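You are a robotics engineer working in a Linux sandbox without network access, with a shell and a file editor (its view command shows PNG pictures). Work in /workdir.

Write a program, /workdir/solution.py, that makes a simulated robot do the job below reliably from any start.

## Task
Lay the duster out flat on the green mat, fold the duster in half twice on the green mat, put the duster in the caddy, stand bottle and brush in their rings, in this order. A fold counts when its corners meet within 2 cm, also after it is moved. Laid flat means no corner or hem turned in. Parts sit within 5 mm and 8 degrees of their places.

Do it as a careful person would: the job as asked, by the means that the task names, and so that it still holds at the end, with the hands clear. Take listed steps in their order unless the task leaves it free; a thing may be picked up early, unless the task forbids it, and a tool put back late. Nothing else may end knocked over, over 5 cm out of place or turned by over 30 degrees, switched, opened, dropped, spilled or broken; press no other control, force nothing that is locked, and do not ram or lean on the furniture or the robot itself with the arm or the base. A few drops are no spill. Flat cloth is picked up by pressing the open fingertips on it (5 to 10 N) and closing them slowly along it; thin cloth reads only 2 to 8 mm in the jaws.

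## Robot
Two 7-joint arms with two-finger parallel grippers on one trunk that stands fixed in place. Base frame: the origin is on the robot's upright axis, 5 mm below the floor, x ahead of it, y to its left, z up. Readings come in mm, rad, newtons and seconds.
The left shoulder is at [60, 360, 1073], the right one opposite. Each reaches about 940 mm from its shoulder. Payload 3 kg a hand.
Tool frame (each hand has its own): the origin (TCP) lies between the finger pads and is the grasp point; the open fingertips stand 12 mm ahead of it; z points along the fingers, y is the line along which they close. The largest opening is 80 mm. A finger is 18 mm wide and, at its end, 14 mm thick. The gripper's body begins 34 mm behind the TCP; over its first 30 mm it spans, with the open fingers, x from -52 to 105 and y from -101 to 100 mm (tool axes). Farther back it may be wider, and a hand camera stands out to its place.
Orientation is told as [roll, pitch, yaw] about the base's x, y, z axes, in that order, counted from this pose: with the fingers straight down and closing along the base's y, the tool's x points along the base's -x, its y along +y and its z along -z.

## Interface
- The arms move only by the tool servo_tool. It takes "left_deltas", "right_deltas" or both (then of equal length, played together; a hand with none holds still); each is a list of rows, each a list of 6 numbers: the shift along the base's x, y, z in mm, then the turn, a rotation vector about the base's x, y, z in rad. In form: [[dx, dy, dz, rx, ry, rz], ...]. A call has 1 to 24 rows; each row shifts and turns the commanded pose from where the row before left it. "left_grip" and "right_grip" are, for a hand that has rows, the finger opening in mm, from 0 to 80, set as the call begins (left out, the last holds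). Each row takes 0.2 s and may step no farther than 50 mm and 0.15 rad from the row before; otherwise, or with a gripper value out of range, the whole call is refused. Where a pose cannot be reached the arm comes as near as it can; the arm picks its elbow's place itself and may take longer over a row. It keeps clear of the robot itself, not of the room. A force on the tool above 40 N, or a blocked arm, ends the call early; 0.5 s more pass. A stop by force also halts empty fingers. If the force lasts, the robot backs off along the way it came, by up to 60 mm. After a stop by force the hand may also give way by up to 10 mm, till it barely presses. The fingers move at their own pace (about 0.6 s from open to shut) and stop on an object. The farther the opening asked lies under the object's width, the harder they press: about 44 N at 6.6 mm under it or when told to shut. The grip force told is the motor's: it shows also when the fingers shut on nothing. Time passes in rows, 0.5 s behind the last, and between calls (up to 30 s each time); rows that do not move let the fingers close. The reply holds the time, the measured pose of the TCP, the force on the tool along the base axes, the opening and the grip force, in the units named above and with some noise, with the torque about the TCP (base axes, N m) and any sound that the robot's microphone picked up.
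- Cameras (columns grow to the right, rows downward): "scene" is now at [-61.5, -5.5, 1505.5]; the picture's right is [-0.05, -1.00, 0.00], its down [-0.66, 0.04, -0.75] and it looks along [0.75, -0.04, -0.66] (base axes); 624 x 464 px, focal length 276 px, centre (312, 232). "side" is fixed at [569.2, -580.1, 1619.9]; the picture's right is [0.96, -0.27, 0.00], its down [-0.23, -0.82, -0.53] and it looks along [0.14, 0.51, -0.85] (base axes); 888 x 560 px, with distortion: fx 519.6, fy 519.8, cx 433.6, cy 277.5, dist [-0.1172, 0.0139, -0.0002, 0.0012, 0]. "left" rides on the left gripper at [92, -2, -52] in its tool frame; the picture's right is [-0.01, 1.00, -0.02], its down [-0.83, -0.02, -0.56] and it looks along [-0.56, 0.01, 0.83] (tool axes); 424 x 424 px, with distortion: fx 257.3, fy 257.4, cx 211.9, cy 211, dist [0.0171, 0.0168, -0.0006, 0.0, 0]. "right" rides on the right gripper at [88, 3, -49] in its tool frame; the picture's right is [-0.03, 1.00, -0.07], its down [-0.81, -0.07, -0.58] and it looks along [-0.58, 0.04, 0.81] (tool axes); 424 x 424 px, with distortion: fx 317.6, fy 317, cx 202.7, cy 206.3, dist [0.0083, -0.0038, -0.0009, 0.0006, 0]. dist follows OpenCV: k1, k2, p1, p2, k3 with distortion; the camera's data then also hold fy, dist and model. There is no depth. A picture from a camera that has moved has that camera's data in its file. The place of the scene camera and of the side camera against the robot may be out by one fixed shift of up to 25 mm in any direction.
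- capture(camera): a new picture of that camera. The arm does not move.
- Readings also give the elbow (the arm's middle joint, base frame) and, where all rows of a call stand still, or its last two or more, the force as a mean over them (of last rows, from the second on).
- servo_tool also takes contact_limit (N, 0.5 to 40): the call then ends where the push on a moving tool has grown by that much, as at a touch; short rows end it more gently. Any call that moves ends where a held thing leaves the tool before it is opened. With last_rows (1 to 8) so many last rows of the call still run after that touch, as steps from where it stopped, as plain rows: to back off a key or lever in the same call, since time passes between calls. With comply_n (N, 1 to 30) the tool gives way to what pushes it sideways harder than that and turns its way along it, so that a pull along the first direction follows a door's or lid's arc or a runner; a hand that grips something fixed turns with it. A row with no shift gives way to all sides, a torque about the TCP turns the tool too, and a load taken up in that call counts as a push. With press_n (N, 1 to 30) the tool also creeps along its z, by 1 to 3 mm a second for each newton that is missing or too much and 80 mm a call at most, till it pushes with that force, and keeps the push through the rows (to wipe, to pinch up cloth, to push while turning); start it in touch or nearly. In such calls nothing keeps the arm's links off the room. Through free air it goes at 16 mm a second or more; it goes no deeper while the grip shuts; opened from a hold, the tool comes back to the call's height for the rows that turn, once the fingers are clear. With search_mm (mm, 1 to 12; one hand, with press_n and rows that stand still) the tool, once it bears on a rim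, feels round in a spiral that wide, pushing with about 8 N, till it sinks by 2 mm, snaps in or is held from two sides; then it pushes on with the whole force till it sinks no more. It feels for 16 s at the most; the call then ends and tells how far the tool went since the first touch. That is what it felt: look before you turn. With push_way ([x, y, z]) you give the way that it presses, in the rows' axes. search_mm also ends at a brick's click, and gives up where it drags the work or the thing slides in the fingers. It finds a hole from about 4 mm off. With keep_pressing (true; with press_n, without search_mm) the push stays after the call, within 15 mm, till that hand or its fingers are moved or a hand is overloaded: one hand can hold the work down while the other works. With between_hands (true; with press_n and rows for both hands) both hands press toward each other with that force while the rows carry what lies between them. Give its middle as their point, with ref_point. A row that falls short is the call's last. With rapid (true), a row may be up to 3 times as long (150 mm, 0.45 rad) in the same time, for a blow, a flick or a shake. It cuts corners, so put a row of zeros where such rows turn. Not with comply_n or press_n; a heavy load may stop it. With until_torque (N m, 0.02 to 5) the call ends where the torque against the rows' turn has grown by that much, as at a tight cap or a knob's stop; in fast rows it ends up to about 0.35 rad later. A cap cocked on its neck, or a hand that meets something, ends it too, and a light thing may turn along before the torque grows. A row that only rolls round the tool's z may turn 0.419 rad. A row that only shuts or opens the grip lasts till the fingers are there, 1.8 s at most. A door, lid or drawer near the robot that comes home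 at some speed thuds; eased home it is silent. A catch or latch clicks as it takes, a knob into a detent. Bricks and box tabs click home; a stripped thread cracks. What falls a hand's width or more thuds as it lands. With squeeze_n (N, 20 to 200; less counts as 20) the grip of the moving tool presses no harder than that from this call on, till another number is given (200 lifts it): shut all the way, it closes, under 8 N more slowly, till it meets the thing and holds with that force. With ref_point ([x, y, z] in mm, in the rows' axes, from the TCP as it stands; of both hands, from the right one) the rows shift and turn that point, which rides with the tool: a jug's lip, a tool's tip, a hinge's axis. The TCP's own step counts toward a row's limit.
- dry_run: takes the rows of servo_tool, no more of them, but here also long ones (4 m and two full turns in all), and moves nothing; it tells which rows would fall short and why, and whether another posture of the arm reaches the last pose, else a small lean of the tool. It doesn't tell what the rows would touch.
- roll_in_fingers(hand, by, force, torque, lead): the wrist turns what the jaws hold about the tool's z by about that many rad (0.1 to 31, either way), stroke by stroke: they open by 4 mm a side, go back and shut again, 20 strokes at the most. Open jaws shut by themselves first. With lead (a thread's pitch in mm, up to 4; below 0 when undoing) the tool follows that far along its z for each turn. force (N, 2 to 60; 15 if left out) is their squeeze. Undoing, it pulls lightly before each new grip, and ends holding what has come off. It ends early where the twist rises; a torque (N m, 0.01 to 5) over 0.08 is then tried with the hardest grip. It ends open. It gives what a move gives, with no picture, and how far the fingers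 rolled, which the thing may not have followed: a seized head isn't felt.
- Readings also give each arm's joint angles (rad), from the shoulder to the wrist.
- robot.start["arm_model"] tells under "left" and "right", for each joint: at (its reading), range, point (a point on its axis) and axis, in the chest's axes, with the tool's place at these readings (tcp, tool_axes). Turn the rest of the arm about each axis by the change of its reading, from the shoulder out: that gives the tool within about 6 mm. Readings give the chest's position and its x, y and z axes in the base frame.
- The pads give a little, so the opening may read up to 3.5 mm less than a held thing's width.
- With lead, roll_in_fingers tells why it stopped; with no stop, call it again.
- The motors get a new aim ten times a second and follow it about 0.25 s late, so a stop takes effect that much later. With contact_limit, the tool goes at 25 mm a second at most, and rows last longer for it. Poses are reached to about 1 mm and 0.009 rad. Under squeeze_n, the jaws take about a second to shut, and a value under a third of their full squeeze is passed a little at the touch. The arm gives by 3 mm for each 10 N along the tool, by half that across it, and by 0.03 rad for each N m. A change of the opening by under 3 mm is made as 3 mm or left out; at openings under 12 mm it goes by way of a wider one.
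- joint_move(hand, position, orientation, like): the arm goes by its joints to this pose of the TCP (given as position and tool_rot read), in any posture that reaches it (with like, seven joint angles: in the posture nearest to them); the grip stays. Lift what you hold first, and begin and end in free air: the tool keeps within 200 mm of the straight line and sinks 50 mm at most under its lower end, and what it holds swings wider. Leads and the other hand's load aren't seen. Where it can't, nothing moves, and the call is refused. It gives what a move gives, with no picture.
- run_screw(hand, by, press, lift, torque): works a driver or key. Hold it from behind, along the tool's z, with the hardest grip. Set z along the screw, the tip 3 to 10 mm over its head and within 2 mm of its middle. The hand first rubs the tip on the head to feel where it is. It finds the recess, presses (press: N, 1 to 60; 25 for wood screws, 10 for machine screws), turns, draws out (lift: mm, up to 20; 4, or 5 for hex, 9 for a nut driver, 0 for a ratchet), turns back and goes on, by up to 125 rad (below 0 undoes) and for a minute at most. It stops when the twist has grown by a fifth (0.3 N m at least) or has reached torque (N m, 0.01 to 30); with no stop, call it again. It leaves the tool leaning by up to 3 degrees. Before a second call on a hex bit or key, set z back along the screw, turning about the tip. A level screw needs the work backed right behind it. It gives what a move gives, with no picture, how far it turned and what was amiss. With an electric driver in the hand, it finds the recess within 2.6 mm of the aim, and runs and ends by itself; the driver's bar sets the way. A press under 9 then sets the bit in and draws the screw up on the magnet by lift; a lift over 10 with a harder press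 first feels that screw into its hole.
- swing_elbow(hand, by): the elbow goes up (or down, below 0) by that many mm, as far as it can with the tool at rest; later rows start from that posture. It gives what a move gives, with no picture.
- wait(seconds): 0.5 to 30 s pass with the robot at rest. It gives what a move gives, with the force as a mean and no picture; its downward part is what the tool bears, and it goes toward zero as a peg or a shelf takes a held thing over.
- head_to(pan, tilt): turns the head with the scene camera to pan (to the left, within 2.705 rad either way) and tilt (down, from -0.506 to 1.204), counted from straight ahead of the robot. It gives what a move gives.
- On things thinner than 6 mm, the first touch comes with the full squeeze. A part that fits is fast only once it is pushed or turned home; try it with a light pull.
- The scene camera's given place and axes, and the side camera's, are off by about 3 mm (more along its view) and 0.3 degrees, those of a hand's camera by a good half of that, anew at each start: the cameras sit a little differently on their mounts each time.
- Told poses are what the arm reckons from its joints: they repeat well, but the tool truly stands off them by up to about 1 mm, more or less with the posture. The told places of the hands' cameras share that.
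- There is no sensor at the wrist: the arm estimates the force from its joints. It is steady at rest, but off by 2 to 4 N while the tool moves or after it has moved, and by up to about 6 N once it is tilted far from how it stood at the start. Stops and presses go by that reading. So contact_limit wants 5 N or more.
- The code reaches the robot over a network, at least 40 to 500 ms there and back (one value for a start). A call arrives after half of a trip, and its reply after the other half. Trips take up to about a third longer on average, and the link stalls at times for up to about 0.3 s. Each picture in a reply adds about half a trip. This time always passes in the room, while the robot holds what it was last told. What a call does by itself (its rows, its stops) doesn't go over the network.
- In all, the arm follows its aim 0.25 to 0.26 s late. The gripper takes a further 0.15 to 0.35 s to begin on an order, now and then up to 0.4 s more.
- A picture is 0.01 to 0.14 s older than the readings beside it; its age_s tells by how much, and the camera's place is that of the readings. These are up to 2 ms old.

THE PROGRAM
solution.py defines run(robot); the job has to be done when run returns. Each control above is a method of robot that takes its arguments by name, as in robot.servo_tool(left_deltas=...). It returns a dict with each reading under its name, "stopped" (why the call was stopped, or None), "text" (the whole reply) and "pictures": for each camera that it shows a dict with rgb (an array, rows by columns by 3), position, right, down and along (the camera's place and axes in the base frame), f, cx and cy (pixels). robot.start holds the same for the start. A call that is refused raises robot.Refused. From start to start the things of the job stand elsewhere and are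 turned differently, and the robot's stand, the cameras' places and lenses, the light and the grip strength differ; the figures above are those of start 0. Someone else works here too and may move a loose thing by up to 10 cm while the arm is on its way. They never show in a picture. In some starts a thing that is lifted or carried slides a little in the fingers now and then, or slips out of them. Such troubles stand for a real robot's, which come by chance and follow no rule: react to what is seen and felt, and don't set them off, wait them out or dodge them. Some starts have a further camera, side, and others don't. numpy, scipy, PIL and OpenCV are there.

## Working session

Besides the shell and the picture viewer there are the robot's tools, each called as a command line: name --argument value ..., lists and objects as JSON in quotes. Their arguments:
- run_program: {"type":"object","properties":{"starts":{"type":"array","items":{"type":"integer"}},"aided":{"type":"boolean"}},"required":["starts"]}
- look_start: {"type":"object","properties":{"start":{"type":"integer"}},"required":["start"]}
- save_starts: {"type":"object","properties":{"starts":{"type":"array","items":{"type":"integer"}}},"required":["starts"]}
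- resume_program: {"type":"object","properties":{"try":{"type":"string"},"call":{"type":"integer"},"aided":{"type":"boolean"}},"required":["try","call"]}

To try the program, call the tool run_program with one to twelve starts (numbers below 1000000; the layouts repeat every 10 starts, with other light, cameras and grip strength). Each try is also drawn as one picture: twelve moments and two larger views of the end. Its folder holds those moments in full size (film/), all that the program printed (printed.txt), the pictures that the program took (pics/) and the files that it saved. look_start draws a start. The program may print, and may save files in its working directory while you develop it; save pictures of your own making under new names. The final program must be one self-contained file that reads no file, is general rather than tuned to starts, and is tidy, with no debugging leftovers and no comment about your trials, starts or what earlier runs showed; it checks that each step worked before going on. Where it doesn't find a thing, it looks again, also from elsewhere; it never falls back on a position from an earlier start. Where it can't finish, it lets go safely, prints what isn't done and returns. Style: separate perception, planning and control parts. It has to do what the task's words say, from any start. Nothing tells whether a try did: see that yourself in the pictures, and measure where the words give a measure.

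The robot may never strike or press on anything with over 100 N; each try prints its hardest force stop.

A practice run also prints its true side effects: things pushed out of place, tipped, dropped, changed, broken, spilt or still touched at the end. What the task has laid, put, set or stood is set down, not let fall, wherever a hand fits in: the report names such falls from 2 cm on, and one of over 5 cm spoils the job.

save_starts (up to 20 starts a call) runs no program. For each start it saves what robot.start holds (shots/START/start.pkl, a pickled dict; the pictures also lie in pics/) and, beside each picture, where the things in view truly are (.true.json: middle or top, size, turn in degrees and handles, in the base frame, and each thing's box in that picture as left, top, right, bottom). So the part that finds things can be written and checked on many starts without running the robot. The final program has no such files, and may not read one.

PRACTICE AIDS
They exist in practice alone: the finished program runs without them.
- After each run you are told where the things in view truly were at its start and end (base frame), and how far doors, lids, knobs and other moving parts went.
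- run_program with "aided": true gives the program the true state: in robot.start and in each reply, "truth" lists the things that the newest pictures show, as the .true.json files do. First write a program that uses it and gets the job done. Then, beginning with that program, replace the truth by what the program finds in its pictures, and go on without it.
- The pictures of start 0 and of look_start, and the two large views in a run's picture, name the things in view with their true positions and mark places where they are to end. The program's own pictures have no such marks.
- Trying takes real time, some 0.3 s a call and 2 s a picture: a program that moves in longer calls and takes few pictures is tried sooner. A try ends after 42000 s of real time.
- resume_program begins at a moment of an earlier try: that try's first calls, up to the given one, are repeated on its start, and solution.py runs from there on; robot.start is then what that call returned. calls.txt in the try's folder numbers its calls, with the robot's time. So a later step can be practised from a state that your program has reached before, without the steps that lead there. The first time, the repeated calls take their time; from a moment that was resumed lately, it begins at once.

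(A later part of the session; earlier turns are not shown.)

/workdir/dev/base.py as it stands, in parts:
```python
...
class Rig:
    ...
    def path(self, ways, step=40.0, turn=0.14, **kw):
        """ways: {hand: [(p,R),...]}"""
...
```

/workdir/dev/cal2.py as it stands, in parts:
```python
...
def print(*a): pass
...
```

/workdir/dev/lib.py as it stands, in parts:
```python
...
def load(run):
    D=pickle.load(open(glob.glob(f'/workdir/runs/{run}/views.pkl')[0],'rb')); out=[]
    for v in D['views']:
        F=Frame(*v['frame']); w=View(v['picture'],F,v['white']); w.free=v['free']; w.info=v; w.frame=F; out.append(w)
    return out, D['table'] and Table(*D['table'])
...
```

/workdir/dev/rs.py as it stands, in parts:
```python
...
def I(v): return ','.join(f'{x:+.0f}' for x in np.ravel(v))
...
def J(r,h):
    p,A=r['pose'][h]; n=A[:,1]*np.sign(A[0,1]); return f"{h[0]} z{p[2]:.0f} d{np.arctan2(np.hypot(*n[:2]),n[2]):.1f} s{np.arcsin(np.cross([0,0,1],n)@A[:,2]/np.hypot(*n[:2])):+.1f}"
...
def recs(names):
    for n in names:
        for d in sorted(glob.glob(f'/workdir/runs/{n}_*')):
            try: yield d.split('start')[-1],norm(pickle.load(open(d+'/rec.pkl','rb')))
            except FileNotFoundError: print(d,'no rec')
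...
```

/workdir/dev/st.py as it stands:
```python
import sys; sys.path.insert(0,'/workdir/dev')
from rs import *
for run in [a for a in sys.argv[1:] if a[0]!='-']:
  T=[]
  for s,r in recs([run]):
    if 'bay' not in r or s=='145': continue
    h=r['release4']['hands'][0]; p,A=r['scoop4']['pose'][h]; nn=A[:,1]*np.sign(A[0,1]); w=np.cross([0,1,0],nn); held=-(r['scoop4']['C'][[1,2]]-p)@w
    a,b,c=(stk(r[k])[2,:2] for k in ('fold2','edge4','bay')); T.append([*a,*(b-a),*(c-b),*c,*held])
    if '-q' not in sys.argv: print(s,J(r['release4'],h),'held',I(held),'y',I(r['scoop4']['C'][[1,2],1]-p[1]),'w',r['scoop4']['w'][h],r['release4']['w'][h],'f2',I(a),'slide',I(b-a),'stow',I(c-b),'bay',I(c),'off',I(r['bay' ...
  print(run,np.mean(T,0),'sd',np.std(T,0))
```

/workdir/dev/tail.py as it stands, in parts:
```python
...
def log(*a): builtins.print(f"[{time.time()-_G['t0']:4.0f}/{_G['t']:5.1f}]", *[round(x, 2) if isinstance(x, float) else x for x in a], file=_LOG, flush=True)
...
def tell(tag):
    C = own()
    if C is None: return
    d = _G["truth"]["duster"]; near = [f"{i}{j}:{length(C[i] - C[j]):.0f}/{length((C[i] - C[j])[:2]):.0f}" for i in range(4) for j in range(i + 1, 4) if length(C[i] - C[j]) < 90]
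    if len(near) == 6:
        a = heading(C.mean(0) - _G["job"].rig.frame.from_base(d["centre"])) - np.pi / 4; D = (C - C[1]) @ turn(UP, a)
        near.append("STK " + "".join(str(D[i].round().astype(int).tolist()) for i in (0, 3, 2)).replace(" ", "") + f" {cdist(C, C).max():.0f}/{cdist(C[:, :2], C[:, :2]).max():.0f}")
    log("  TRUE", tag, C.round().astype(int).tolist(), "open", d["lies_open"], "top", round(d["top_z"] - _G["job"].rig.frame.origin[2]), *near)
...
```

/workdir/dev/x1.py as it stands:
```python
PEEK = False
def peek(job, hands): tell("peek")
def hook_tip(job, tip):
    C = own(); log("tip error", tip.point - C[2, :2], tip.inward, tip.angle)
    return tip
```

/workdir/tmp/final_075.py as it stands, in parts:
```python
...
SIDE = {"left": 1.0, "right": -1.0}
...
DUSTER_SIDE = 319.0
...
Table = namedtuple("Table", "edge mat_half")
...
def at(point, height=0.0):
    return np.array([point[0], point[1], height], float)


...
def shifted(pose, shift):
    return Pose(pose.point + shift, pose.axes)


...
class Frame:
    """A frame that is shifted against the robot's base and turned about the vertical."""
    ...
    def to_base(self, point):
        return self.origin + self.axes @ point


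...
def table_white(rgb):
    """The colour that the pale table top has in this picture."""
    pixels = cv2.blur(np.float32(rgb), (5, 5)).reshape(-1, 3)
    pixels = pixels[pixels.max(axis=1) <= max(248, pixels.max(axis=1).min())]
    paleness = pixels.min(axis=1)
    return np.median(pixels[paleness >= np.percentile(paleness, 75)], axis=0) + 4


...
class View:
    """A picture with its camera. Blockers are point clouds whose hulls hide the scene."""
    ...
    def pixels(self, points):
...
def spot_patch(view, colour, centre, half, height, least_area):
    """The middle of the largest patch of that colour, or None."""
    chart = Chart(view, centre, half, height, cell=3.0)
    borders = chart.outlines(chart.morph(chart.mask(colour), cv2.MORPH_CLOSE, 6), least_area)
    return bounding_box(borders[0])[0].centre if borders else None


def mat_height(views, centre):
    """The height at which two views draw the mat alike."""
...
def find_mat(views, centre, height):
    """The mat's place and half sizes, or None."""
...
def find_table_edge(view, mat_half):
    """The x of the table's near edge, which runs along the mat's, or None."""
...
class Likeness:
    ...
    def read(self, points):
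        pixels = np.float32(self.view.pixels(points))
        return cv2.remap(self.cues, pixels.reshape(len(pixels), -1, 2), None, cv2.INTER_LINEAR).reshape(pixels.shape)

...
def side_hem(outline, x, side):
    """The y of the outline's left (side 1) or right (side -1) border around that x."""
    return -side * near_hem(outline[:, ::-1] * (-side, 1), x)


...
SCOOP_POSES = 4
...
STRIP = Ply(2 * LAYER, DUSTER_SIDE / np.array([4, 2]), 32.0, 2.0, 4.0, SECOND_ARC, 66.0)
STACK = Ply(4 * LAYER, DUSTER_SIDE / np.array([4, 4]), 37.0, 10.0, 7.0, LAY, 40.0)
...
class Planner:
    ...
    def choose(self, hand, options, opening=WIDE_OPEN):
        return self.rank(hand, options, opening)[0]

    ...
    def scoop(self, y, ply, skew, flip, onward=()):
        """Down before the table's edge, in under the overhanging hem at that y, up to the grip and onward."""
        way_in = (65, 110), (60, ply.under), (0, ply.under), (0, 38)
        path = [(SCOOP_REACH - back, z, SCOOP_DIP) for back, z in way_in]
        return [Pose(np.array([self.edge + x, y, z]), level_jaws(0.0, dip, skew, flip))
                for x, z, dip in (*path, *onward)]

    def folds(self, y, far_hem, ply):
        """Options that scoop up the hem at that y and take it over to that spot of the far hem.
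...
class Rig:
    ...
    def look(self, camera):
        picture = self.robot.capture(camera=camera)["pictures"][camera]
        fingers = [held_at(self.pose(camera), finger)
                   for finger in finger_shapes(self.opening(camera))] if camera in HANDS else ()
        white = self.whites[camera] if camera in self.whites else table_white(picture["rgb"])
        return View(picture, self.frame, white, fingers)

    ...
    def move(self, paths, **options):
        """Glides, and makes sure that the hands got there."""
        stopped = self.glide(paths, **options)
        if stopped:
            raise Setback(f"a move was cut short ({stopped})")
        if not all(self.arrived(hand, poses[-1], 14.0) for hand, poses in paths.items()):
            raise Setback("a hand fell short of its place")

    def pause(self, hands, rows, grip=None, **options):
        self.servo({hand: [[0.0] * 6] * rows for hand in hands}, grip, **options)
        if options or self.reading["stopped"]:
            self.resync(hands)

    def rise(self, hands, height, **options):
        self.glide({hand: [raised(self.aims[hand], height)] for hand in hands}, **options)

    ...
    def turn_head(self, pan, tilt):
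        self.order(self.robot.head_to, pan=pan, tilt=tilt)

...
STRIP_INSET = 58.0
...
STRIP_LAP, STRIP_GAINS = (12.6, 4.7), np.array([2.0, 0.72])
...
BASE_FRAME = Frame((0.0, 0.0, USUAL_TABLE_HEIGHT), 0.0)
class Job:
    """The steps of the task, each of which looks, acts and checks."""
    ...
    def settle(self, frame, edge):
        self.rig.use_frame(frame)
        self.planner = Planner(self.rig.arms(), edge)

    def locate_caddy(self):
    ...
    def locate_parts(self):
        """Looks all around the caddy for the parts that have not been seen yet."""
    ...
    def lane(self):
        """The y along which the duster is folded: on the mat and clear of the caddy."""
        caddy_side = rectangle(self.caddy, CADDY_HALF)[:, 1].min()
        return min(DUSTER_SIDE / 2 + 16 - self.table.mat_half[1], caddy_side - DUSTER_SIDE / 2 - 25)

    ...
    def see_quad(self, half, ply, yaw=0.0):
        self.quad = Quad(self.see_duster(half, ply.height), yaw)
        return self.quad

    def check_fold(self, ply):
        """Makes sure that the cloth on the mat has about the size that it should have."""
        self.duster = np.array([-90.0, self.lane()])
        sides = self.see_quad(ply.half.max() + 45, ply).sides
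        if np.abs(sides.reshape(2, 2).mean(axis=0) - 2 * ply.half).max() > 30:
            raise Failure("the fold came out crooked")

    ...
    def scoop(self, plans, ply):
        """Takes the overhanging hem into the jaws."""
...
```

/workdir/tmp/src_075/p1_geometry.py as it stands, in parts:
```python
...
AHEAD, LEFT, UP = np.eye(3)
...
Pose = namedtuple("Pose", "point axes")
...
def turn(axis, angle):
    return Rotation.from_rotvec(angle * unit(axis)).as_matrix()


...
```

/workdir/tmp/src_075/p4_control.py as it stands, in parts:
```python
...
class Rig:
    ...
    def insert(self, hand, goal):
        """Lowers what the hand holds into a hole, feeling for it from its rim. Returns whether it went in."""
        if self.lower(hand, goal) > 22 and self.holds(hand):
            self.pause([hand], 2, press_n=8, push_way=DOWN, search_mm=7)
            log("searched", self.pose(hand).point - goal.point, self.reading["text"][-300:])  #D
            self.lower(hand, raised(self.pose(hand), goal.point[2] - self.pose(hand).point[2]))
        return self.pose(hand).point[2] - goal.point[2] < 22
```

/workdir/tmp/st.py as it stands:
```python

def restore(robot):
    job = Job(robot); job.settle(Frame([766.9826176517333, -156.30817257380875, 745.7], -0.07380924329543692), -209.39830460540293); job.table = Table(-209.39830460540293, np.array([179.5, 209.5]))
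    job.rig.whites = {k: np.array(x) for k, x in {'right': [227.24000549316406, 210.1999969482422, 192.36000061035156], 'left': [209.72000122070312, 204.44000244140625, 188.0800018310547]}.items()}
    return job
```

```bash
cd /workdir; cat src/p4_control.py; sed -n 835,937p solution.py
```

```text
# ----------------------------------------------------------------------------------------------------------------
# Control
# ----------------------------------------------------------------------------------------------------------------

DOWN = [0, 0, -1]


class Rig:
    """The robot, spoken to in the work frame."""

    def __init__(self, robot, frame):
        self.robot, self.reading = robot, robot.start
        self.whites, self.cameras = {}, {}
        self.frame, self.aims = frame, {}
        self.resync(HANDS)

    def use_frame(self, frame):
        self.frame = frame
        self.resync(HANDS)

    def arms(self):
        start = self.robot.start
        return {hand: Arm(start["arm_model"][hand], start["chest position"], self.frame) for hand in HANDS}

    def pose(self, hand):
        axes = Rotation.from_euler("xyz", self.reading[f"{hand}_tool_rot"]).as_matrix() @ FINGERS_DOWN
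        return Pose(self.frame.from_base(self.reading[f"{hand}_position"]), self.frame.axes.T @ axes)

    def angles(self, hand):
        return np.array(self.reading[f"{hand}_joint angles"], float)

    def opening(self, hand):
        return self.reading[f"{hand}_gripper_width"]

    def holds(self, hand):
        return self.opening(hand) > 1 and self.reading[f"{hand}_finger_force"] > 5

    def resync(self, hands):
        self.aims.update({hand: self.pose(hand) for hand in hands})

    def look(self, camera):
        picture = self.robot.capture(camera=camera)["pictures"][camera]
        fingers = [held_at(self.pose(camera), finger)
                   for finger in finger_shapes(self.opening(camera))] if camera in HANDS else ()
        white = self.whites[camera] if camera in self.whites else table_white(picture["rgb"])
        return View(picture, self.frame, white, fingers)

    def camera(self, hand):
        """The hand camera's pose in the tool's frame, and its focal length."""
        if hand not in self.cameras:
            view, tool = self.look(hand), self.pose(hand)
            self.cameras[hand] = Pose((view.eye - tool.point) @ tool.axes, tool.axes.T @ view.axes), view.picture["f"]
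        return self.cameras[hand]

    def order(self, control, **arguments):
        try:
            self.reading = control(**arguments)
        except self.robot.Refused as refusal:
            raise Setback(f"the robot refused a move ({refusal})") from refusal

    def servo(self, rows, grip, **options):
        for hand in rows:
            options[f"{hand}_deltas"] = rows[hand]
            if grip is not None:
                options[f"{hand}_grip"] = float(grip)
        self.order(self.robot.servo_tool, **options)
        return self.reading["stopped"]

    def glide(self, paths, step=40.0, swing=0.14, grip=None, **options):
        """Leads the hands together through their poses. Returns why they were stopped, or None."""
        rows = {hand: [] for hand in paths}
        for goals in zip(*paths.values()):
            changes = np.array([np.r_[goal.point - self.aims[hand].point,
                                      Rotation.from_matrix(goal.axes @ self.aims[hand].axes.T).as_rotvec()]
                                for hand, goal in zip(paths, goals)])
            count = 1 + int(max(length(changes[:, :3]).max() / step, length(changes[:, 3:]).max() / swing))
            for hand, goal, change in zip(paths, goals, changes):
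                rows[hand] += [(change.reshape(2, 3) @ self.frame.axes.T / count).ravel().tolist()] * count
                self.aims[hand] = goal
        for first in range(0, max(map(len, rows.values())), 24):
            if self.servo({hand: rows[hand][first:first + 24] for hand in paths}, grip, **options):
                self.resync(paths)
                return self.reading["stopped"]
        self.resync([hand for hand in paths if length(self.pose(hand).point - self.aims[hand].point) > 2.5])
        return None

    def arrived(self, hand, goal, tolerance=8.0):
        pose = self.pose(hand)
        twist = Rotation.from_matrix(pose.axes @ goal.axes.T).magnitude()
        return length(pose.point - goal.point) < tolerance and twist < 0.1

    def move(self, paths, **options):
        """Glides, and makes sure that the hands got there."""
        stopped = self.glide(paths, **options)
        if stopped:
            raise Setback(f"a move was cut short ({stopped})")
        if not all(self.arrived(hand, poses[-1], 14.0) for hand, poses in paths.items()):
            raise Setback("a hand fell short of its place")

    def pause(self, hands, rows, grip=None, **options):
        self.servo({hand: [[0.0] * 6] * rows for hand in hands}, grip, **options)
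        if options or self.reading["stopped"]:
            self.resync(hands)

    def rise(self, hands, height, **options):
        self.glide({hand: [raised(self.aims[hand], height)] for hand in hands}, **options)

    def take_posture(self, hand, pose, posture):
        orientation = Rotation.from_matrix(self.frame.axes @ pose.axes @ FINGERS_DOWN).as_euler("xyz")
        self.order(self.robot.joint_move, hand=hand, position=self.frame.to_base(pose.point).tolist(),
                   orientation=orientation.tolist(), like=posture.tolist())
        self.resync([hand])

    def turn_head(self, pan, tilt):
        self.order(self.robot.head_to, pan=pan, tilt=tilt)

    def press_down(self, poses, above, force):
        """Lowers the hands on to what lies at most that far above the poses, and presses on it."""
        self.move({hand: [raised(pose, above)] for hand, pose in poses.items()}, step=25)
        for _ in range(3):
            self.glide({hand: [pose] for hand, pose in poses.items()}, step=2.5, contact_limit=5)
            if all(self.arrived(hand, pose, 0.65 * above) for hand, pose in poses.items()):
                break
            log("early touch", above, [self.pose(hand).point - pose.point for hand, pose in poses.items()])  #D
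        for _ in range(5):
            heights = {hand: self.pose(hand).point[2] for hand in poses}
            self.pause(poses, 3, press_n=force, push_way=DOWN)
            if all(heights[hand] - self.pose(hand).point[2] < 6 for hand in poses):
                log("pressed", above, [round(self.pose(hand).point[2] - pose.point[2], 1) for hand, pose in poses.items()])  #D
                return
        raise Setback("the fingers found nothing to press on")

    def lower(self, hand, goal):
        """Lowers what the hand holds until it bears on something. Returns how far that is above the goal."""
        self.glide({hand: [raised(goal, -4)]}, step=3, contact_limit=9)
        return self.pose(hand).point[2] - goal.point[2]

    def insert(self, hand, goal):
        """Lowers what the hand holds into a hole, feeling for it from its rim. Returns whether it went in."""
        if self.lower(hand, goal) > 22 and self.holds(hand):
            self.pause([hand], 2, press_n=8, push_way=DOWN, search_mm=7)
            log("searched", self.pose(hand).point - goal.point, self.reading["text"][-300:])  #D
            self.lower(hand, raised(self.pose(hand), goal.point[2] - self.pose(hand).point[2]))
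        return self.pose(hand).point[2] - goal.point[2] < 22
class Planner:
    """Lays out the hands' paths within the arms' reach and clear of the table and the things on it."""

    def __init__(self, arms, edge):
        self.arms, self.edge, self.things = arms, edge, {}
        self.table = Box(np.array([edge + 2000, 0]), 0.0, 2000.0, 0.0, 0.0)

    def note_caddy(self, caddy):
        """The caddy is three walls, a block that holds the rings, and the room for the duster."""
        far, side = CADDY_HALF - 3
        pieces = (((-far, 0), (0, side)), ((0, side), (far, 0)), ((0, -side), (far, 0)), ((far - 39, 0), (39, side)))
        self.things["caddy"] = [Box(caddy.centre + spin(offset, caddy.yaw), caddy.yaw, half, 5.0, CADDY_RIM)
                                for offset, half in pieces] + [Box(caddy.bay, caddy.yaw, 75.0, 5.0, STACK.height)]

    def note_part(self, part, centre):
        height, radius = np.max(part.profile, axis=0)
        self.things[part.name] = [Box(centre, 0.0, 0.0, radius, height - 24),
                                  Box(centre, 0.0, 0.0, girth(part, part.head) / 2, height + CADDY_FLOOR)]

    def clearance(self, pose, opening):
        palm = held_at(pose, PALM)
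        hand = np.vstack([palm] + [held_at(pose, finger) for finger in finger_shapes(opening)])
        return min([gap(palm, self.table)] + [gap(hand, box) for thing in self.things.values() for box in thing])

    def rank(self, hand, options, opening):
        """Plans for those of the (cost, poses) options that are in reach and clear, the best first."""
        margins, postures = self.arms[hand].trace([poses for _, poses in options]) if options else ([], [])
        plans = []
        for (cost, poses), margin, angles in zip(options, margins, postures):
            room = min(self.clearance(pose, opening) for pose in poses) if margin > 0.02 else 0
            if room > 1:
                plans.append(Plan(hand, poses, angles, 2 * min(margin, 0.35) + min(room, 15) / 20 - cost))
        if not plans:
            raise Setback(f"the {hand} hand has no clear way")
        return sorted(plans, key=lambda plan: -plan.score)

    def choose(self, hand, options, opening=WIDE_OPEN):
        return self.rank(hand, options, opening)[0]

    def choose_pair(self, options, opening):
        """The best plans for both hands at once that keep the palms and the forearms apart."""
        ranked = [[(plan, [held_at(pose, PALM) for pose in plan.poses], self.arms[hand].limbs(plan.postures))
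                   for plan in self.rank(hand, options[hand], opening)[:16]] for hand in HANDS]
        pairs = []
        for (left, left_palms, left_limbs), (right, right_palms, right_limbs) in product(*ranked):
            room = min(min(map(distance, left_palms, right_palms)) - 50,
                       min(map(distance, left_limbs, right_limbs)) - 190,
                       min(map(distance, left_limbs, right_palms)) - 130,
                       min(map(distance, left_palms, right_limbs)) - 130)
            if room > 0:
                score = 0.7 * min(left.score, right.score) + 0.3 * max(left.score, right.score)
                pairs.append(Pair([right, left], score - max(0, 40 - room) / 100))
        if not pairs:
            raise Setback("the hands would be in each other's way")
        return max(pairs, key=lambda pair: pair.score)

    def transit(self, hand, angles, goal, posture):
        """Poses that lead from the present angles to the goal and its posture, over whatever stands between."""
        shares = np.linspace(0, 1, 3 + int(np.abs(posture - angles).max() / 0.35))
        tool = self.arms[hand].forward(angles + shares[:, None] * (posture - angles))[0]
        tool.point[:, 2] = np.maximum(tool.point[:, 2], np.interp(shares, [0, 1], tool.point[[0, -1], 2]))
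        poses = []
        for pose in map(Pose, tool.point[1:-1], tool.axes[1:-1]):
            while self.clearance(pose, WIDE_OPEN) < 45 or pose.point[2] < 100:
                pose = raised(pose, 10)
            poses.append(pose)
        return poses + [goal]

    def lookout(self, hand, camera, target, half, slant=(0.0, 0.0)):
        """A pose whose camera takes in half around the target, beside the fingers.

        The slant is the wanted sideways shift of the camera for each mm of its height.
        """
        mount, focal = camera
        bearing = self.arms[hand].bearing(target)
        aim = mount.axes @ unit([0, -35, focal])
        options = []
        for back in np.arange(0.0, 1.0, 0.12):
            away = unit(at(np.asarray(slant) - back * towards(bearing), 1.0))
            for swing in (0.0, -0.4, 0.4, -0.8, 0.8, -1.4, 1.4, -2.0, 2.0):
                axes = upright(bearing + swing)
                axes = turn(np.cross(away, axes @ aim), np.arccos(min(1.0, -away @ axes @ aim))) @ axes
                eye = target + away * half * focal / 175
                options.append((back + 0.05 * abs(swing), [Pose(eye - axes @ mount.point, axes)]))
        return self.choose(hand, options)

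    def watch(self, hand, camera, target, busy, slants):
        """A lookout from the hand's own side, at one of the slants, that keeps clear of the other hand's plan."""
        aware = self.with_things(hands=[Box(pose.point[:2], 0.0, 110.0, 25.0, 450.0) for pose in busy.poses])
        return best_plan(lambda slant: aware.lookout(hand, camera, at(target), 200, (0.0, SIDE[hand] * slant)),
                         slants, 1.0)

    def with_things(self, **changes):
        planner = Planner(self.arms, self.edge)
        planner.things = {**self.things, **changes}
        return planner

    def rest(self, hand):
        """A pose out of the other hand's way and out of the head camera's sight."""
        arm, other = self.arms[hand], self.arms["left" if hand == "right" else "right"]
        outward = heading(arm.shoulder - other.shoulder) - SIDE[hand] * 1.45
        return self.choose(hand, [(0, [Pose(arm.shoulder + at(340 * towards(outward), 20), upright(outward))])])
```

```bash
cd /workdir; cat > tmp/fl.py <<'E'
import sys; sys.path.insert(0,'dev')
from rs import *
bad={'149','155','170','176','193'}
rows=[]
for s,r in recs(['050','051','052','053','056','057','062','069']):
    if 'fold2' not in r: continue
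    h=r['release2']['hands'][0]; p,A=r['scoop2']['pose'][h]; q,B=r['release2']['pose'][h]
    rows.append((J(r['release2'],h).split()[-1], f"{'BAD' if s in bad else '   '} {s} {J(r['release2'],h)} flip{np.sign(A[1,0]):+.0f} w{r['scoop2']['w'][h]} err{I(r['edge2']['err'][0])} yaw{r['edge2']['yaw']:+.2f}"))
from collections import Counter
print(Counter((a,b.split('flip')[1][:2],b[:3]) for a,b in rows))
for a,b in sorted(rows):
    if 'BAD' in b: print(b)
E
python tmp/fl.py; python - <<'E'
from PIL import Image
import os
W=Image.new('RGB',(4*424,424))
for i,(r,n) in enumerate((('240','194_left'),('240','197_left'),('241',None),('241',1))):
    d=f'/workdir/runs/075_start{r}/pics/'
    if not isinstance(n,str): n=[x[:-4] for x in sorted(os.listdir(d)) if x.endswith('left.png') and 165<int(x[:3])<184][n or 0]
    W.paste(Image.open(d+n+'.png'),(424*i,0))
W.save('/workdir/tmp/a.png')
E
```

```text
Counter({('s-0.2', '-1', '   '): 73, ('s-0.2', '-1', 'BAD'): 5})
BAD 149 r z41 d1.9 s-0.2 flip-1 w5.1 err-1 yaw-0.03
BAD 155 r z42 d1.9 s-0.2 flip-1 w5.1 err-4 yaw-0.02
BAD 170 r z41 d1.9 s-0.2 flip-1 w5.2 err-1 yaw-0.04
BAD 176 r z42 d1.9 s-0.2 flip-1 w4.7 err-3 yaw-0.00
BAD 193 r z42 d1.9 s-0.2 flip-1 w5.0 err+2 yaw-0.02
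```

View /workdir/tmp/a.png

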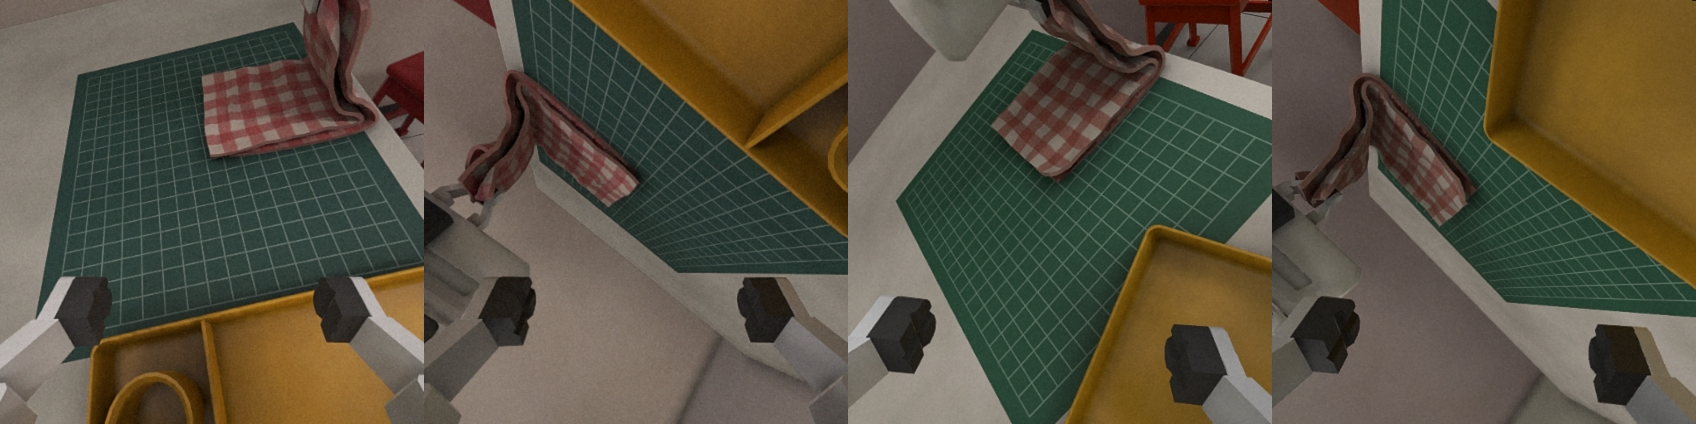

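```bash
cd /workdir; cat > dev/mk14.py <<'E'
"""state for a resumed unaided try, from its saved pictures"""
import sys,os,json,pickle,subprocess,numpy as np
from PIL import Image
G={}; exec(open('/workdir/tmp/final_075.py').read(),G); globals().update({k:v for k,v in G.items() if k[0]!='_'})
def pic(d,n):
    p=json.load(open(f'{d}/{n[:-4]}.json')); p['rgb']=np.array(Image.open(f'{d}/{n}').convert('RGB')); return p
def state(run):
    d=f'/workdir/runs/{run}/pics'; N=[n for n in sorted(os.listdir(d)) if n.endswith('.png') and int(n[:3])>0]
    R=[pic(d,n) for n in N if 'right' in n][1:3]; L=pic(d,[n for n in N if 'left' in n][1])
    V=lambda f:[View(p,f,table_white(p['rgb'])) for p in R]
    near=spot_patch(View(pic(d,N[0]),BASE_FRAME,table_white(pic(d,N[0])['rgb'])),'green',(750,0),np.array((400,900)),0.,30000)
    h=mat_height(V(BASE_FRAME),near); mat,half=find_mat(V(BASE_FRAME),near,h); F=Frame(BASE_FRAME.to_base(at(mat.centre,h)),mat.yaw)
    e=np.mean([x for x in (find_table_edge(v,half) for v in V(F)) if x is not None])
    return F,Table(e,half),dict(right=table_white(R[0]['rgb']).tolist(),left=table_white(L['rgb']).tolist())
if __name__=='__main__':
    F,T,wh=state(sys.argv[1]); print(F.origin,F.yaw,T)
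    open('/workdir/tmp/st.py','w').write(f'''
def restore(robot):
    job = Job(robot); job.settle(Frame({np.array(F.origin).tolist()}, {float(F.yaw)}), {float(T.edge)}); job.table = Table({float(T.edge)}, np.array({T.mat_half.tolist()}))
    job.rig.whites = {{k: np.array(x) for k, x in {wh}.items()}}
    return job
''')
E
python dev/mk14.py 075_start240; python - <<'E'
import pickle
W=pickle.load(open('/workdir/runs/056_start170/views.pkl','rb')); v=W['views'][-1]
for k,t in v['truth'].items():
    if 'mat' in k or 'duster' in k: print(k,t)
print(v['frame'],W['table'])
E
cp tmp/st.py tmp/st240.py; python dev/mk14.py 056_start170
cat > dev/x14.py <<'E'
def _run(robot):
    self = restore(robot); rig = self.rig; self.locate_caddy(); self.locate_parts()
    self.duster = np.array([self.table.edge + 128, self.lane()])
    quad = self.see_quad(215, STRIP, np.pi / 2)
    y = side_hem(quad.outline, self.table.edge + 18, SIDE["left"]) - STRIP_INSET
    drift = 0.5 * (y - quad.centre[1])
    far = np.array([DUSTER_SIDE / 2 + 7 - self.table.mat_half[0], y + drift])
    plan = self.planner.choose("right", self.planner.folds(y, far, STRIP), STRIP.release)
    log(y, side_hem(quad.outline, self.table.edge + 18, -1), far)
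    self.scoop([plan], STRIP); rig.turn_head(-0.2, 0.85)
    rig.look("right"); rig.look("scene")
    for pose in plan.poses[SCOOP_POSES:-2]:
        rig.move({"right": [pose]}, step=18); rig.look("right"); rig.look("scene")
    for pose in plan.poses[-2:]:
        rig.move({"right": [shifted(pose, at(STRIP_LAP))]}, step=12); rig.look("right"); rig.look("scene")
    rig.pause(["right"], 2, grip=66); rig.rise(["right"], 70, step=12)
    self.check_fold(STACK); rig.look("scene")
E
python dev/build.py dev/x1.py tmp/st240.py dev/x14.py
```

```text
[ 772.70251465 -140.53076172  748.        ] 0.07982998472983371 Table(edge=np.float64(-208.29308635025473), mat_half=array([179.1875145, 207.9755397]))
duster {'name': 'duster', 'centre': [662.0, 164.0, 762.0], 'corners': [[729.0, 251.0, 760.0], [579.0, 215.0, 753.0], [592.0, 79.0, 752.0], [738.0, 100.0, 769.0]], 'top_z': 792.0, 'own_corners': [[586.0, 87.0, 759.0], [592.0, 79.0, 752.0], [608.0, 88.0, 770.0], [598.0, 89.0, 766.0]], 'lies_open': 0.24}
green mat_top {'name': 'green mat', 'top': [772.0, -140.0, 745.0], 'size': [420.0, 360.0], 'yaw': -85.0}
(array([ 773.19189453, -139.70108032,  745.4       ]), np.float64(0.08130187225242846)) (np.float64(-208.56971793679128), array([178., 208.]))
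[ 773.19189453 -139.70108032  744.        ] 0.08130187225242846 Table(edge=np.float64(-209.18407063868509), mat_half=array([179.22085468, 208.8338247 ]))
2001 lines
```

resume_program --try "075_start240" --call 153 --aided true

```text
start 240: the program ran to its end; ended at 402 s after 43 calls; force stops 0; side effects: none; picture: runs/076_start240/film.png
truly, at the start (base frame, mm): duster middle [757.0, -393.0, 763.0], its own corners [[747.0, -414.0, 747.0], [868.0, -434.0, 748.0], [732.0, -291.0, 749.0], [609.0, -460.0, 749.0]], 36% lying open; green mat top [772.0, -140.0, 745.0], turned -85.0 degrees; caddy top [666.0, 158.0, 749.0], turned -84.0 degrees; caddy middle [706.0, 162.0, 765.0], turned -84.0 degrees; shelf cleaner bottle middle [794.0, 369.0, 816.0], turned -98.0 degrees; round shelf brush middle [667.0, 312.0, 793.0], turned -75.0 degrees
truly, at the end (base frame, mm): duster middle [696.0, -172.0, 759.0], its own corners [[764.0, -102.0, 750.0], [754.0, -110.0, 748.0], [772.0, -99.0, 758.0], [779.0, -104.0, 753.0]], 24% lying open; green mat top [772.0, -140.0, 745.0], turned -85.0 degrees; caddy top [666.0, 158.0, 749.0], turned -84.0 degrees; caddy middle [706.0, 162.0, 765.0], turned -84.0 degrees; shelf cleaner bottle middle [794.0, 369.0, 816.0], turned -98.0 degrees; round shelf brush middle [667.0, 312.0, 793.0], turned -75.0 degrees
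truly, parts that move: ceiling light switch turns from -7 (shut) to 7 (open) degrees: 7 at the start, 7 to 7 on the way, 7 at the end; shelf light switch turns from -7 (shut) to 7 (open) degrees: 7 at the start, 7 to 7 on the way, 7 at the end
```

```bash
cd /workdir; cat runs/076_start240/log.txt | cut -c1-200 | tail -8; cat > dev/v14.py <<'E'
import sys,pickle,glob,numpy as np,cv2
G={}; exec(open('/workdir/tmp/final_075.py').read(),G)
rows=[]
for r in sys.argv[1:]:
    W=pickle.load(open(glob.glob(f'/workdir/runs/{r}_*')[0]+'/views.pkl','rb'))['views']
    k=[i for i,v in enumerate(W) if v['camera']=='scene'][1:]
    A=[];B=[]
    for i in k:
        v=W[i]; V=G['View'](v['picture'],G['Frame'](*v['frame']),v['white']); c=V.pixels(np.array([[-120.,-40,50]])); c=np.array(c[:2] if isinstance(c,tuple) else c).ravel()[:2]
        A.append(cv2.resize(cv2.getRectSubPix(v['picture']['rgb'],(110,110),tuple(map(float,c))),(190,190),interpolation=cv2.INTER_CUBIC)); B.append(cv2.resize(W[i-1]['picture']['rgb'],(190,190),interpolation=cv2.INTER_AREA))
    rows+=[np.hstack(A),np.hstack(B)]
w=max(r.shape[1] for r in rows); cv2.imwrite('/workdir/tmp/a.png',np.vstack([np.pad(r,((0,0),(0,w-r.shape[1]),(0,0))) for r in rows])[...,::-1])
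E
python dev/v14.py 076
```

```text
[ 358/367.7]   TRUE v1 [[78, 36, 6], [68, 28, 0], [-229, 36, -7], [-227, 32, 5]] open 0.48 top 13 01:15/13 23:13/4
[ 358/367.7] quad [-79.  -38.4] 1.53 [148. 313. 151. 304.] [6. 2. 7. 2.] 8 0.45
[ 359/367.7] -21.48 -113.48 [-12.7 -13. ]
[ 372/379.7] scooped [(5.5, array([-197.6,  -21.5,   37.6]), array([-10.,  -0.,  -2.]))]
[ 372/379.7]   TRUE peek [[78, 36, 6], [68, 28, 0], [-229, 20, 17], [-199, 30, 45]] open 0.45 top 50 01:15/13 23:42/32
[ 432/401.5]   TRUE v2 [[-6, 39, 2], [-16, 32, 0], [3, 41, 10], [9, 36, 5]] open 0.24 top 40 01:13/13 02:12/9 03:15/15 12:23/21 13:26/26 23:10/9 STK [10,8,2][25,7,5][18,11,10] 26/26
[ 432/401.5] quad [-78.1 -28.9] -0.08 [170. 162. 127. 158.] [ 2. 13.  4.  4.] 10 0.23
[ 433/401.5] END calls 43
```

View /workdir/tmp/a.png

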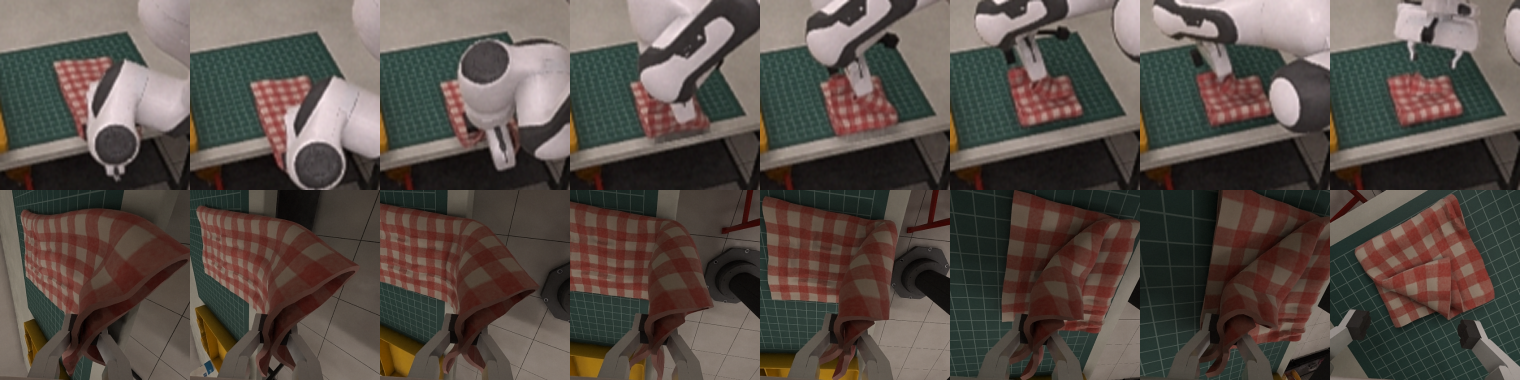

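```bash
cd /workdir; cat > dev/x14.py <<'E'
def _run(robot):
    self = restore(robot); rig = self.rig; self.locate_caddy(); self.locate_parts(); V = VARIANT
    self.duster = np.array([self.table.edge + 128, self.lane()])
    quad = self.see_quad(215, STRIP, np.pi / 2)
    y = side_hem(quad.outline, self.table.edge + 18, SIDE["left"]) - V.get("inset", STRIP_INSET)
    drift = 0.5 * (y - quad.centre[1])
    far = np.array([DUSTER_SIDE / 2 + 7 - self.table.mat_half[0], y + drift])
    plan = self.planner.choose("right", self.planner.folds(y, far, STRIP), STRIP.release)
    log(V, y, side_hem(quad.outline, self.table.edge + 18, -1), far)
    Z = [0] * 6
    arc = [Pose(p.point + (0, dy, 0), turn(UP, a) @ turn(AHEAD, r) @ p.axes) for p, a, dy, r in zip(plan.poses[SCOOP_POSES:], V.get("yaw", Z), V.get("dy", Z), V.get("roll", Z))]
    self.scoop([plan], STRIP); rig.turn_head(-0.2, 0.85)
    rig.look("right")
    for pose in arc[:-2]:
        rig.move({"right": [pose]}, step=18); rig.look("right"); tell("arc")
    for pose in arc[-2:]:
        rig.move({"right": [shifted(pose, at(STRIP_LAP))]}, step=12); rig.look("right"); tell("arc")
    rig.pause(["right"], 2, grip=66); rig.rise(["right"], 70, step=12)
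    self.check_fold(STACK)
E
cat > dev/v14.py <<'E'
import sys,pickle,glob,numpy as np,cv2
rows=[]
for r in sys.argv[1:]:
    d=glob.glob(f'/workdir/runs/{r}_*')[0]; W=pickle.load(open(d+'/views.pkl','rb'))['views'][-8:]
    rows.append(np.hstack([cv2.resize(v['picture']['rgb'],(190,190),interpolation=cv2.INTER_AREA) for v in W]))
    print(r,*[l[12:].strip()[-110:] for l in open(d+'/log.txt') if "{'" in l or 'TRUE v2' in l])
cv2.imwrite('/workdir/tmp/a.png',np.vstack(rows)[...,::-1])
E
echo 'VARIANT=dict(yaw=[0,.3,.8,.5,0,0])' > tmp/v.py; python dev/build.py dev/x1.py tmp/st240.py tmp/v.py dev/x14.py
```

```text
2004 lines
```

resume_program --try "075_start240" --call 153 --aided true

```text
start 240: the program ran to its end; ended at 404 s after 35 calls; force stops 0; side effects: none; picture: runs/077_start240/film.png
truly, at the start (base frame, mm): duster middle [757.0, -393.0, 763.0], its own corners [[747.0, -414.0, 747.0], [868.0, -434.0, 748.0], [732.0, -291.0, 749.0], [609.0, -460.0, 749.0]], 36% lying open; green mat top [772.0, -140.0, 745.0], turned -85.0 degrees; caddy top [666.0, 158.0, 749.0], turned -84.0 degrees; caddy middle [706.0, 162.0, 765.0], turned -84.0 degrees; shelf cleaner bottle middle [794.0, 369.0, 816.0], turned -98.0 degrees; round shelf brush middle [667.0, 312.0, 793.0], turned -75.0 degrees
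truly, at the end (base frame, mm): duster middle [694.0, -173.0, 759.0], its own corners [[762.0, -103.0, 749.0], [752.0, -111.0, 747.0], [770.0, -97.0, 759.0], [775.0, -98.0, 753.0]], 25% lying open; green mat top [772.0, -140.0, 745.0], turned -85.0 degrees; caddy top [666.0, 158.0, 749.0], turned -84.0 degrees; caddy middle [706.0, 162.0, 765.0], turned -84.0 degrees; shelf cleaner bottle middle [794.0, 369.0, 816.0], turned -98.0 degrees; round shelf brush middle [667.0, 312.0, 793.0], turned -75.0 degrees
```

```bash
cd /workdir; echo 'VARIANT=dict(inset=72)' > tmp/v.py; python dev/build.py dev/x1.py tmp/st240.py tmp/v.py dev/x14.py
```

```text
2004 lines
```

resume_program --try "075_start240" --call 153 --aided true

```text
start 240: the program ran to its end; ended at 403 s after 35 calls; force stops 0; side effects: none; picture: runs/078_start240/film.png
truly, at the start (base frame, mm): duster middle [757.0, -393.0, 763.0], its own corners [[747.0, -414.0, 747.0], [868.0, -434.0, 748.0], [732.0, -291.0, 749.0], [609.0, -460.0, 749.0]], 36% lying open; green mat top [772.0, -140.0, 745.0], turned -85.0 degrees; caddy top [666.0, 158.0, 749.0], turned -84.0 degrees; caddy middle [706.0, 162.0, 765.0], turned -84.0 degrees; shelf cleaner bottle middle [794.0, 369.0, 816.0], turned -98.0 degrees; round shelf brush middle [667.0, 312.0, 793.0], turned -75.0 degrees
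truly, at the end (base frame, mm): duster middle [700.0, -184.0, 757.0], its own corners [[759.0, -108.0, 750.0], [750.0, -117.0, 748.0], [772.0, -103.0, 757.0], [776.0, -107.0, 752.0]], 27% lying open; green mat top [772.0, -140.0, 745.0], turned -85.0 degrees; caddy top [666.0, 158.0, 749.0], turned -84.0 degrees; caddy middle [706.0, 162.0, 765.0], turned -84.0 degrees; shelf cleaner bottle middle [794.0, 369.0, 816.0], turned -98.0 degrees; round shelf brush middle [667.0, 312.0, 793.0], turned -75.0 degrees
```

```bash
cd /workdir; python dev/v14.py 077 078
```

```text
077 {'yaw': [0, 0.3, 0.8, 0.5, 0, 0]} -21.48 -113.48 [-12.7 -13.1] 5]] open 0.25 top 42 01:13/13 02:14/10 03:14/14 12:26/23 13:27/26 23:8/5 STK [10,8,2][23,13,6][18,14,12] 27/26
078 {'inset': 72} -35.48 -113.48 [-12.7 -34. ] , 4]] open 0.27 top 29 01:13/13 02:16/14 03:17/17 12:28/26 13:28/28 23:8/6 STK [10,8,2][27,8,4][23,12,9] 28/28
```

View /workdir/tmp/a.png

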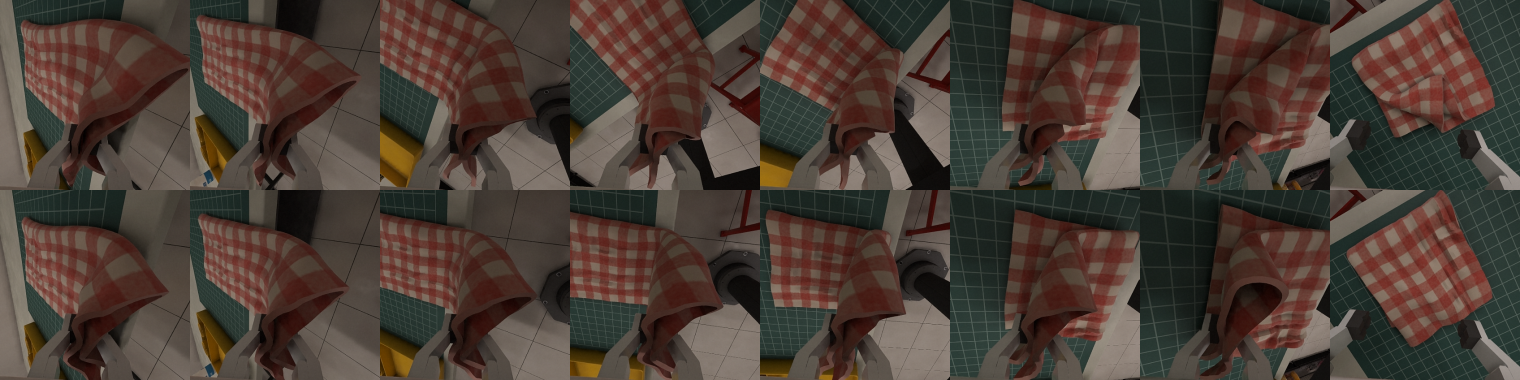

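```bash
cd /workdir; for r in $(ls runs | cut -c1-3 | sort -u | sed -n '18,50p'); do d=$(ls -d runs/${r}_* | head -1); echo "$r n=$(ls -d runs/${r}_* | wc -l) $(grep -h '^STRIP_INSET\|^SECOND_ARC' $d/solution.py | cut -c1-125 | tr '\n' ' ')"; done | awk '{k=$0; sub(/^[0-9]+ n=[0-9]+ /,"",k); if (k==p) printf " %s(%s)", $1,$2; else printf "\n%s", $0; p=k}'
```

```text
 019(n=1) 020(n=12)
021 n=10 SECOND_ARC = ((-284, 50, 0.85), (-250, 95, 1.1), (-185, 130, 1.4), (-110, 125, 1.75), (-60, 90, 2.0), (-30, 50, 2.0)) STRIP_INSET = 50.0  022(n=1) 023(n=2) 024(n=2) 025(n=2) 026(n=2)
027 n=1 
028 n=1 SECOND_ARC = ((-284, 50, 0.85), (-250, 95, 1.1), (-185, 130, 1.4), (-110, 125, 1.75), (-60, 90, 2.0), (-30, 50, 2.0)) STRIP_INSET = 50.0 
029 n=2 SECOND_ARC = ((-290, 55, 0.85), (-256, 100, 1.1), (-195, 134, 1.3), (-120, 130, 1.5), (-58, 84, 1.6), (-24, 42, 1.9)) STRIP_INSET = 50.0 
030 n=10 SECOND_ARC = ((-280, 55, 0.85), (-246, 100, 1.2), (-190, 130, 1.5), (-120, 126, 1.7), (-62, 84, 1.7), (-32, 42, 1.9)) 
031 n=7 SECOND_ARC = ((-280, 55, 0.85), (-246, 100, 1.2), (-190, 130, 1.5), (-120, 126, 1.7), (-62, 84, 1.6), (-36, 42, 1.9))  032(n=2) 033(n=8) 034(n=5)
035 n=10 SECOND_ARC = ((-280, 55, 0.85), (-246, 100, 1.2), (-190, 130, 1.5), (-130, 122, 1.6), (-78, 80, 1.7), (-34, 42, 1.9)) 
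036 n=10 SECOND_ARC = ((-280, 55, 0.85), (-246, 100, 1.2), (-190, 130, 1.5), (-130, 122, 1.6), (-82, 80, 1.7), (-28, 42, 1.9)) STRIP_INSET = 58.0 
037 n=10 SECOND_ARC = ((-286, 55, 0.85), (-250, 100, 1.2), (-190, 130, 1.5), (-121, 122, 1.6), (-71, 80, 1.7), (-20, 42, 1.9)) STRIP_INSET = 58.0 
038 n=3 SECOND_ARC = ((-286, 55, 0.85), (-250, 100, 1.2), (-190, 130, 1.5), (-121, 122, 1.6), (-70, 80, 1.7), (-18, 42, 1.9)) STRIP_INSET = 58.0  039(n=4)
040 n=1 
041 n=2 SECOND_ARC = ((-286, 55, 0.85), (-250, 100, 1.2), (-190, 130, 1.5), (-121, 122, 1.6), (-70, 80, 1.7), (-18, 42, 1.9)) STRIP_INSET = 58.0  042(n=10) 043(n=10) 044(n=10)
045 n=6 SECOND_ARC = ((-286, 55, 0.85), (-250, 100, 1.2), (-190, 130, 1.5), (-121, 122, 1.6), (-68, 80, 1.7), (-15, 42, 1.9)) STRIP_INSET = 58.0  046(n=6) 047(n=10)
048 n=1 
049 n=10 SECOND_ARC = ((-286, 55, 0.85), (-250, 100, 1.2), (-190, 130, 1.5), (-121, 122, 1.6), (-68, 80, 1.65), (-20, 42, 1.65)) STRIP_INSET = 58.0 
050 n=10 SECOND_ARC = ((-286, 55, 0.85), (-250, 100, 1.2), (-190, 130, 1.5), (-121, 122, 1.6), (-68, 80, 1.7), (-15, 42, 1.9)) STRIP_INSET = 58.0  051(n=10)
```

```bash
cd /workdir; grep -h -A6 "def fold_twice" runs/030_*/solution.py | head -8 | cut -c1-160; grep -h -A6 "def fold_twice" runs/035_*/solution.py | head -8 | cut -c1-160; cat > tmp/old.py <<'E'
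import sys,glob,pickle,numpy as np,cv2
from scipy.spatial.distance import cdist
M=[]
for r in sys.argv[1:]:
  for d in sorted(glob.glob(f'runs/{r}_*')):
    try: W=pickle.load(open(d+'/views.pkl','rb'))
    except Exception: continue
    W=W['views'] if isinstance(W,dict) else W
    for v in W:
        t=v['truth'].get('duster')
        if t and v['camera']!='scene' and t['lies_open']<0.3 and cdist(t['own_corners'],t['own_corners']).max()<90 and t['top_z']-v['frame'][0][2]<48 and v['picture']['position'][2]-v['frame'][0][2]>150:
            m=cv2.resize(v['picture']['rgb'],(128,128),interpolation=cv2.INTER_AREA); cv2.putText(m,d[5:8]+' '+d[14:],(2,10),0,.35,(255,255,0)); M.append(m); break
M+=[M[0]*0]*(-len(M)%12); cv2.imwrite('tmp/a.png',np.vstack([np.hstack(M[i:i+12]) for i in range(0,len(M),12)])[...,::-1])
E
python tmp/old.py 030 031 033 034 035
```

```text
    def fold_twice(self, quad):
        depth, lane = quad.sides[3], self.lane()
        goal = Place(np.array([self.table.edge - STRIP.overhang + depth / 2, lane]), np.pi / 2)
        place = Place(quad.centre, quad.yaw)
        for _ in range(3):
            self.slide_pack(place, Place(goal.centre, goal.yaw + 0.05 * (goal.yaw - place.yaw)))
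            quad = self.see_quad(200, STRIP)
--
    def fold_twice(self, quad):
        quad = self.bring_to_edge(quad, np.pi / 2, STRIP)
        hem = near_hem(quad.outline, quad.corners[:2, 1].mean())
        far = np.array([DUSTER_SIDE / 2 + 12 - self.table.mat_half[0], hem[1]])
        log("hem", hem)  #D
        plan = self.planner.choose("right", self.planner.folds(hem, far, STRIP), STRIP.release)
        expected = np.array([far[0], quad.corners[1, 1]])
--
```

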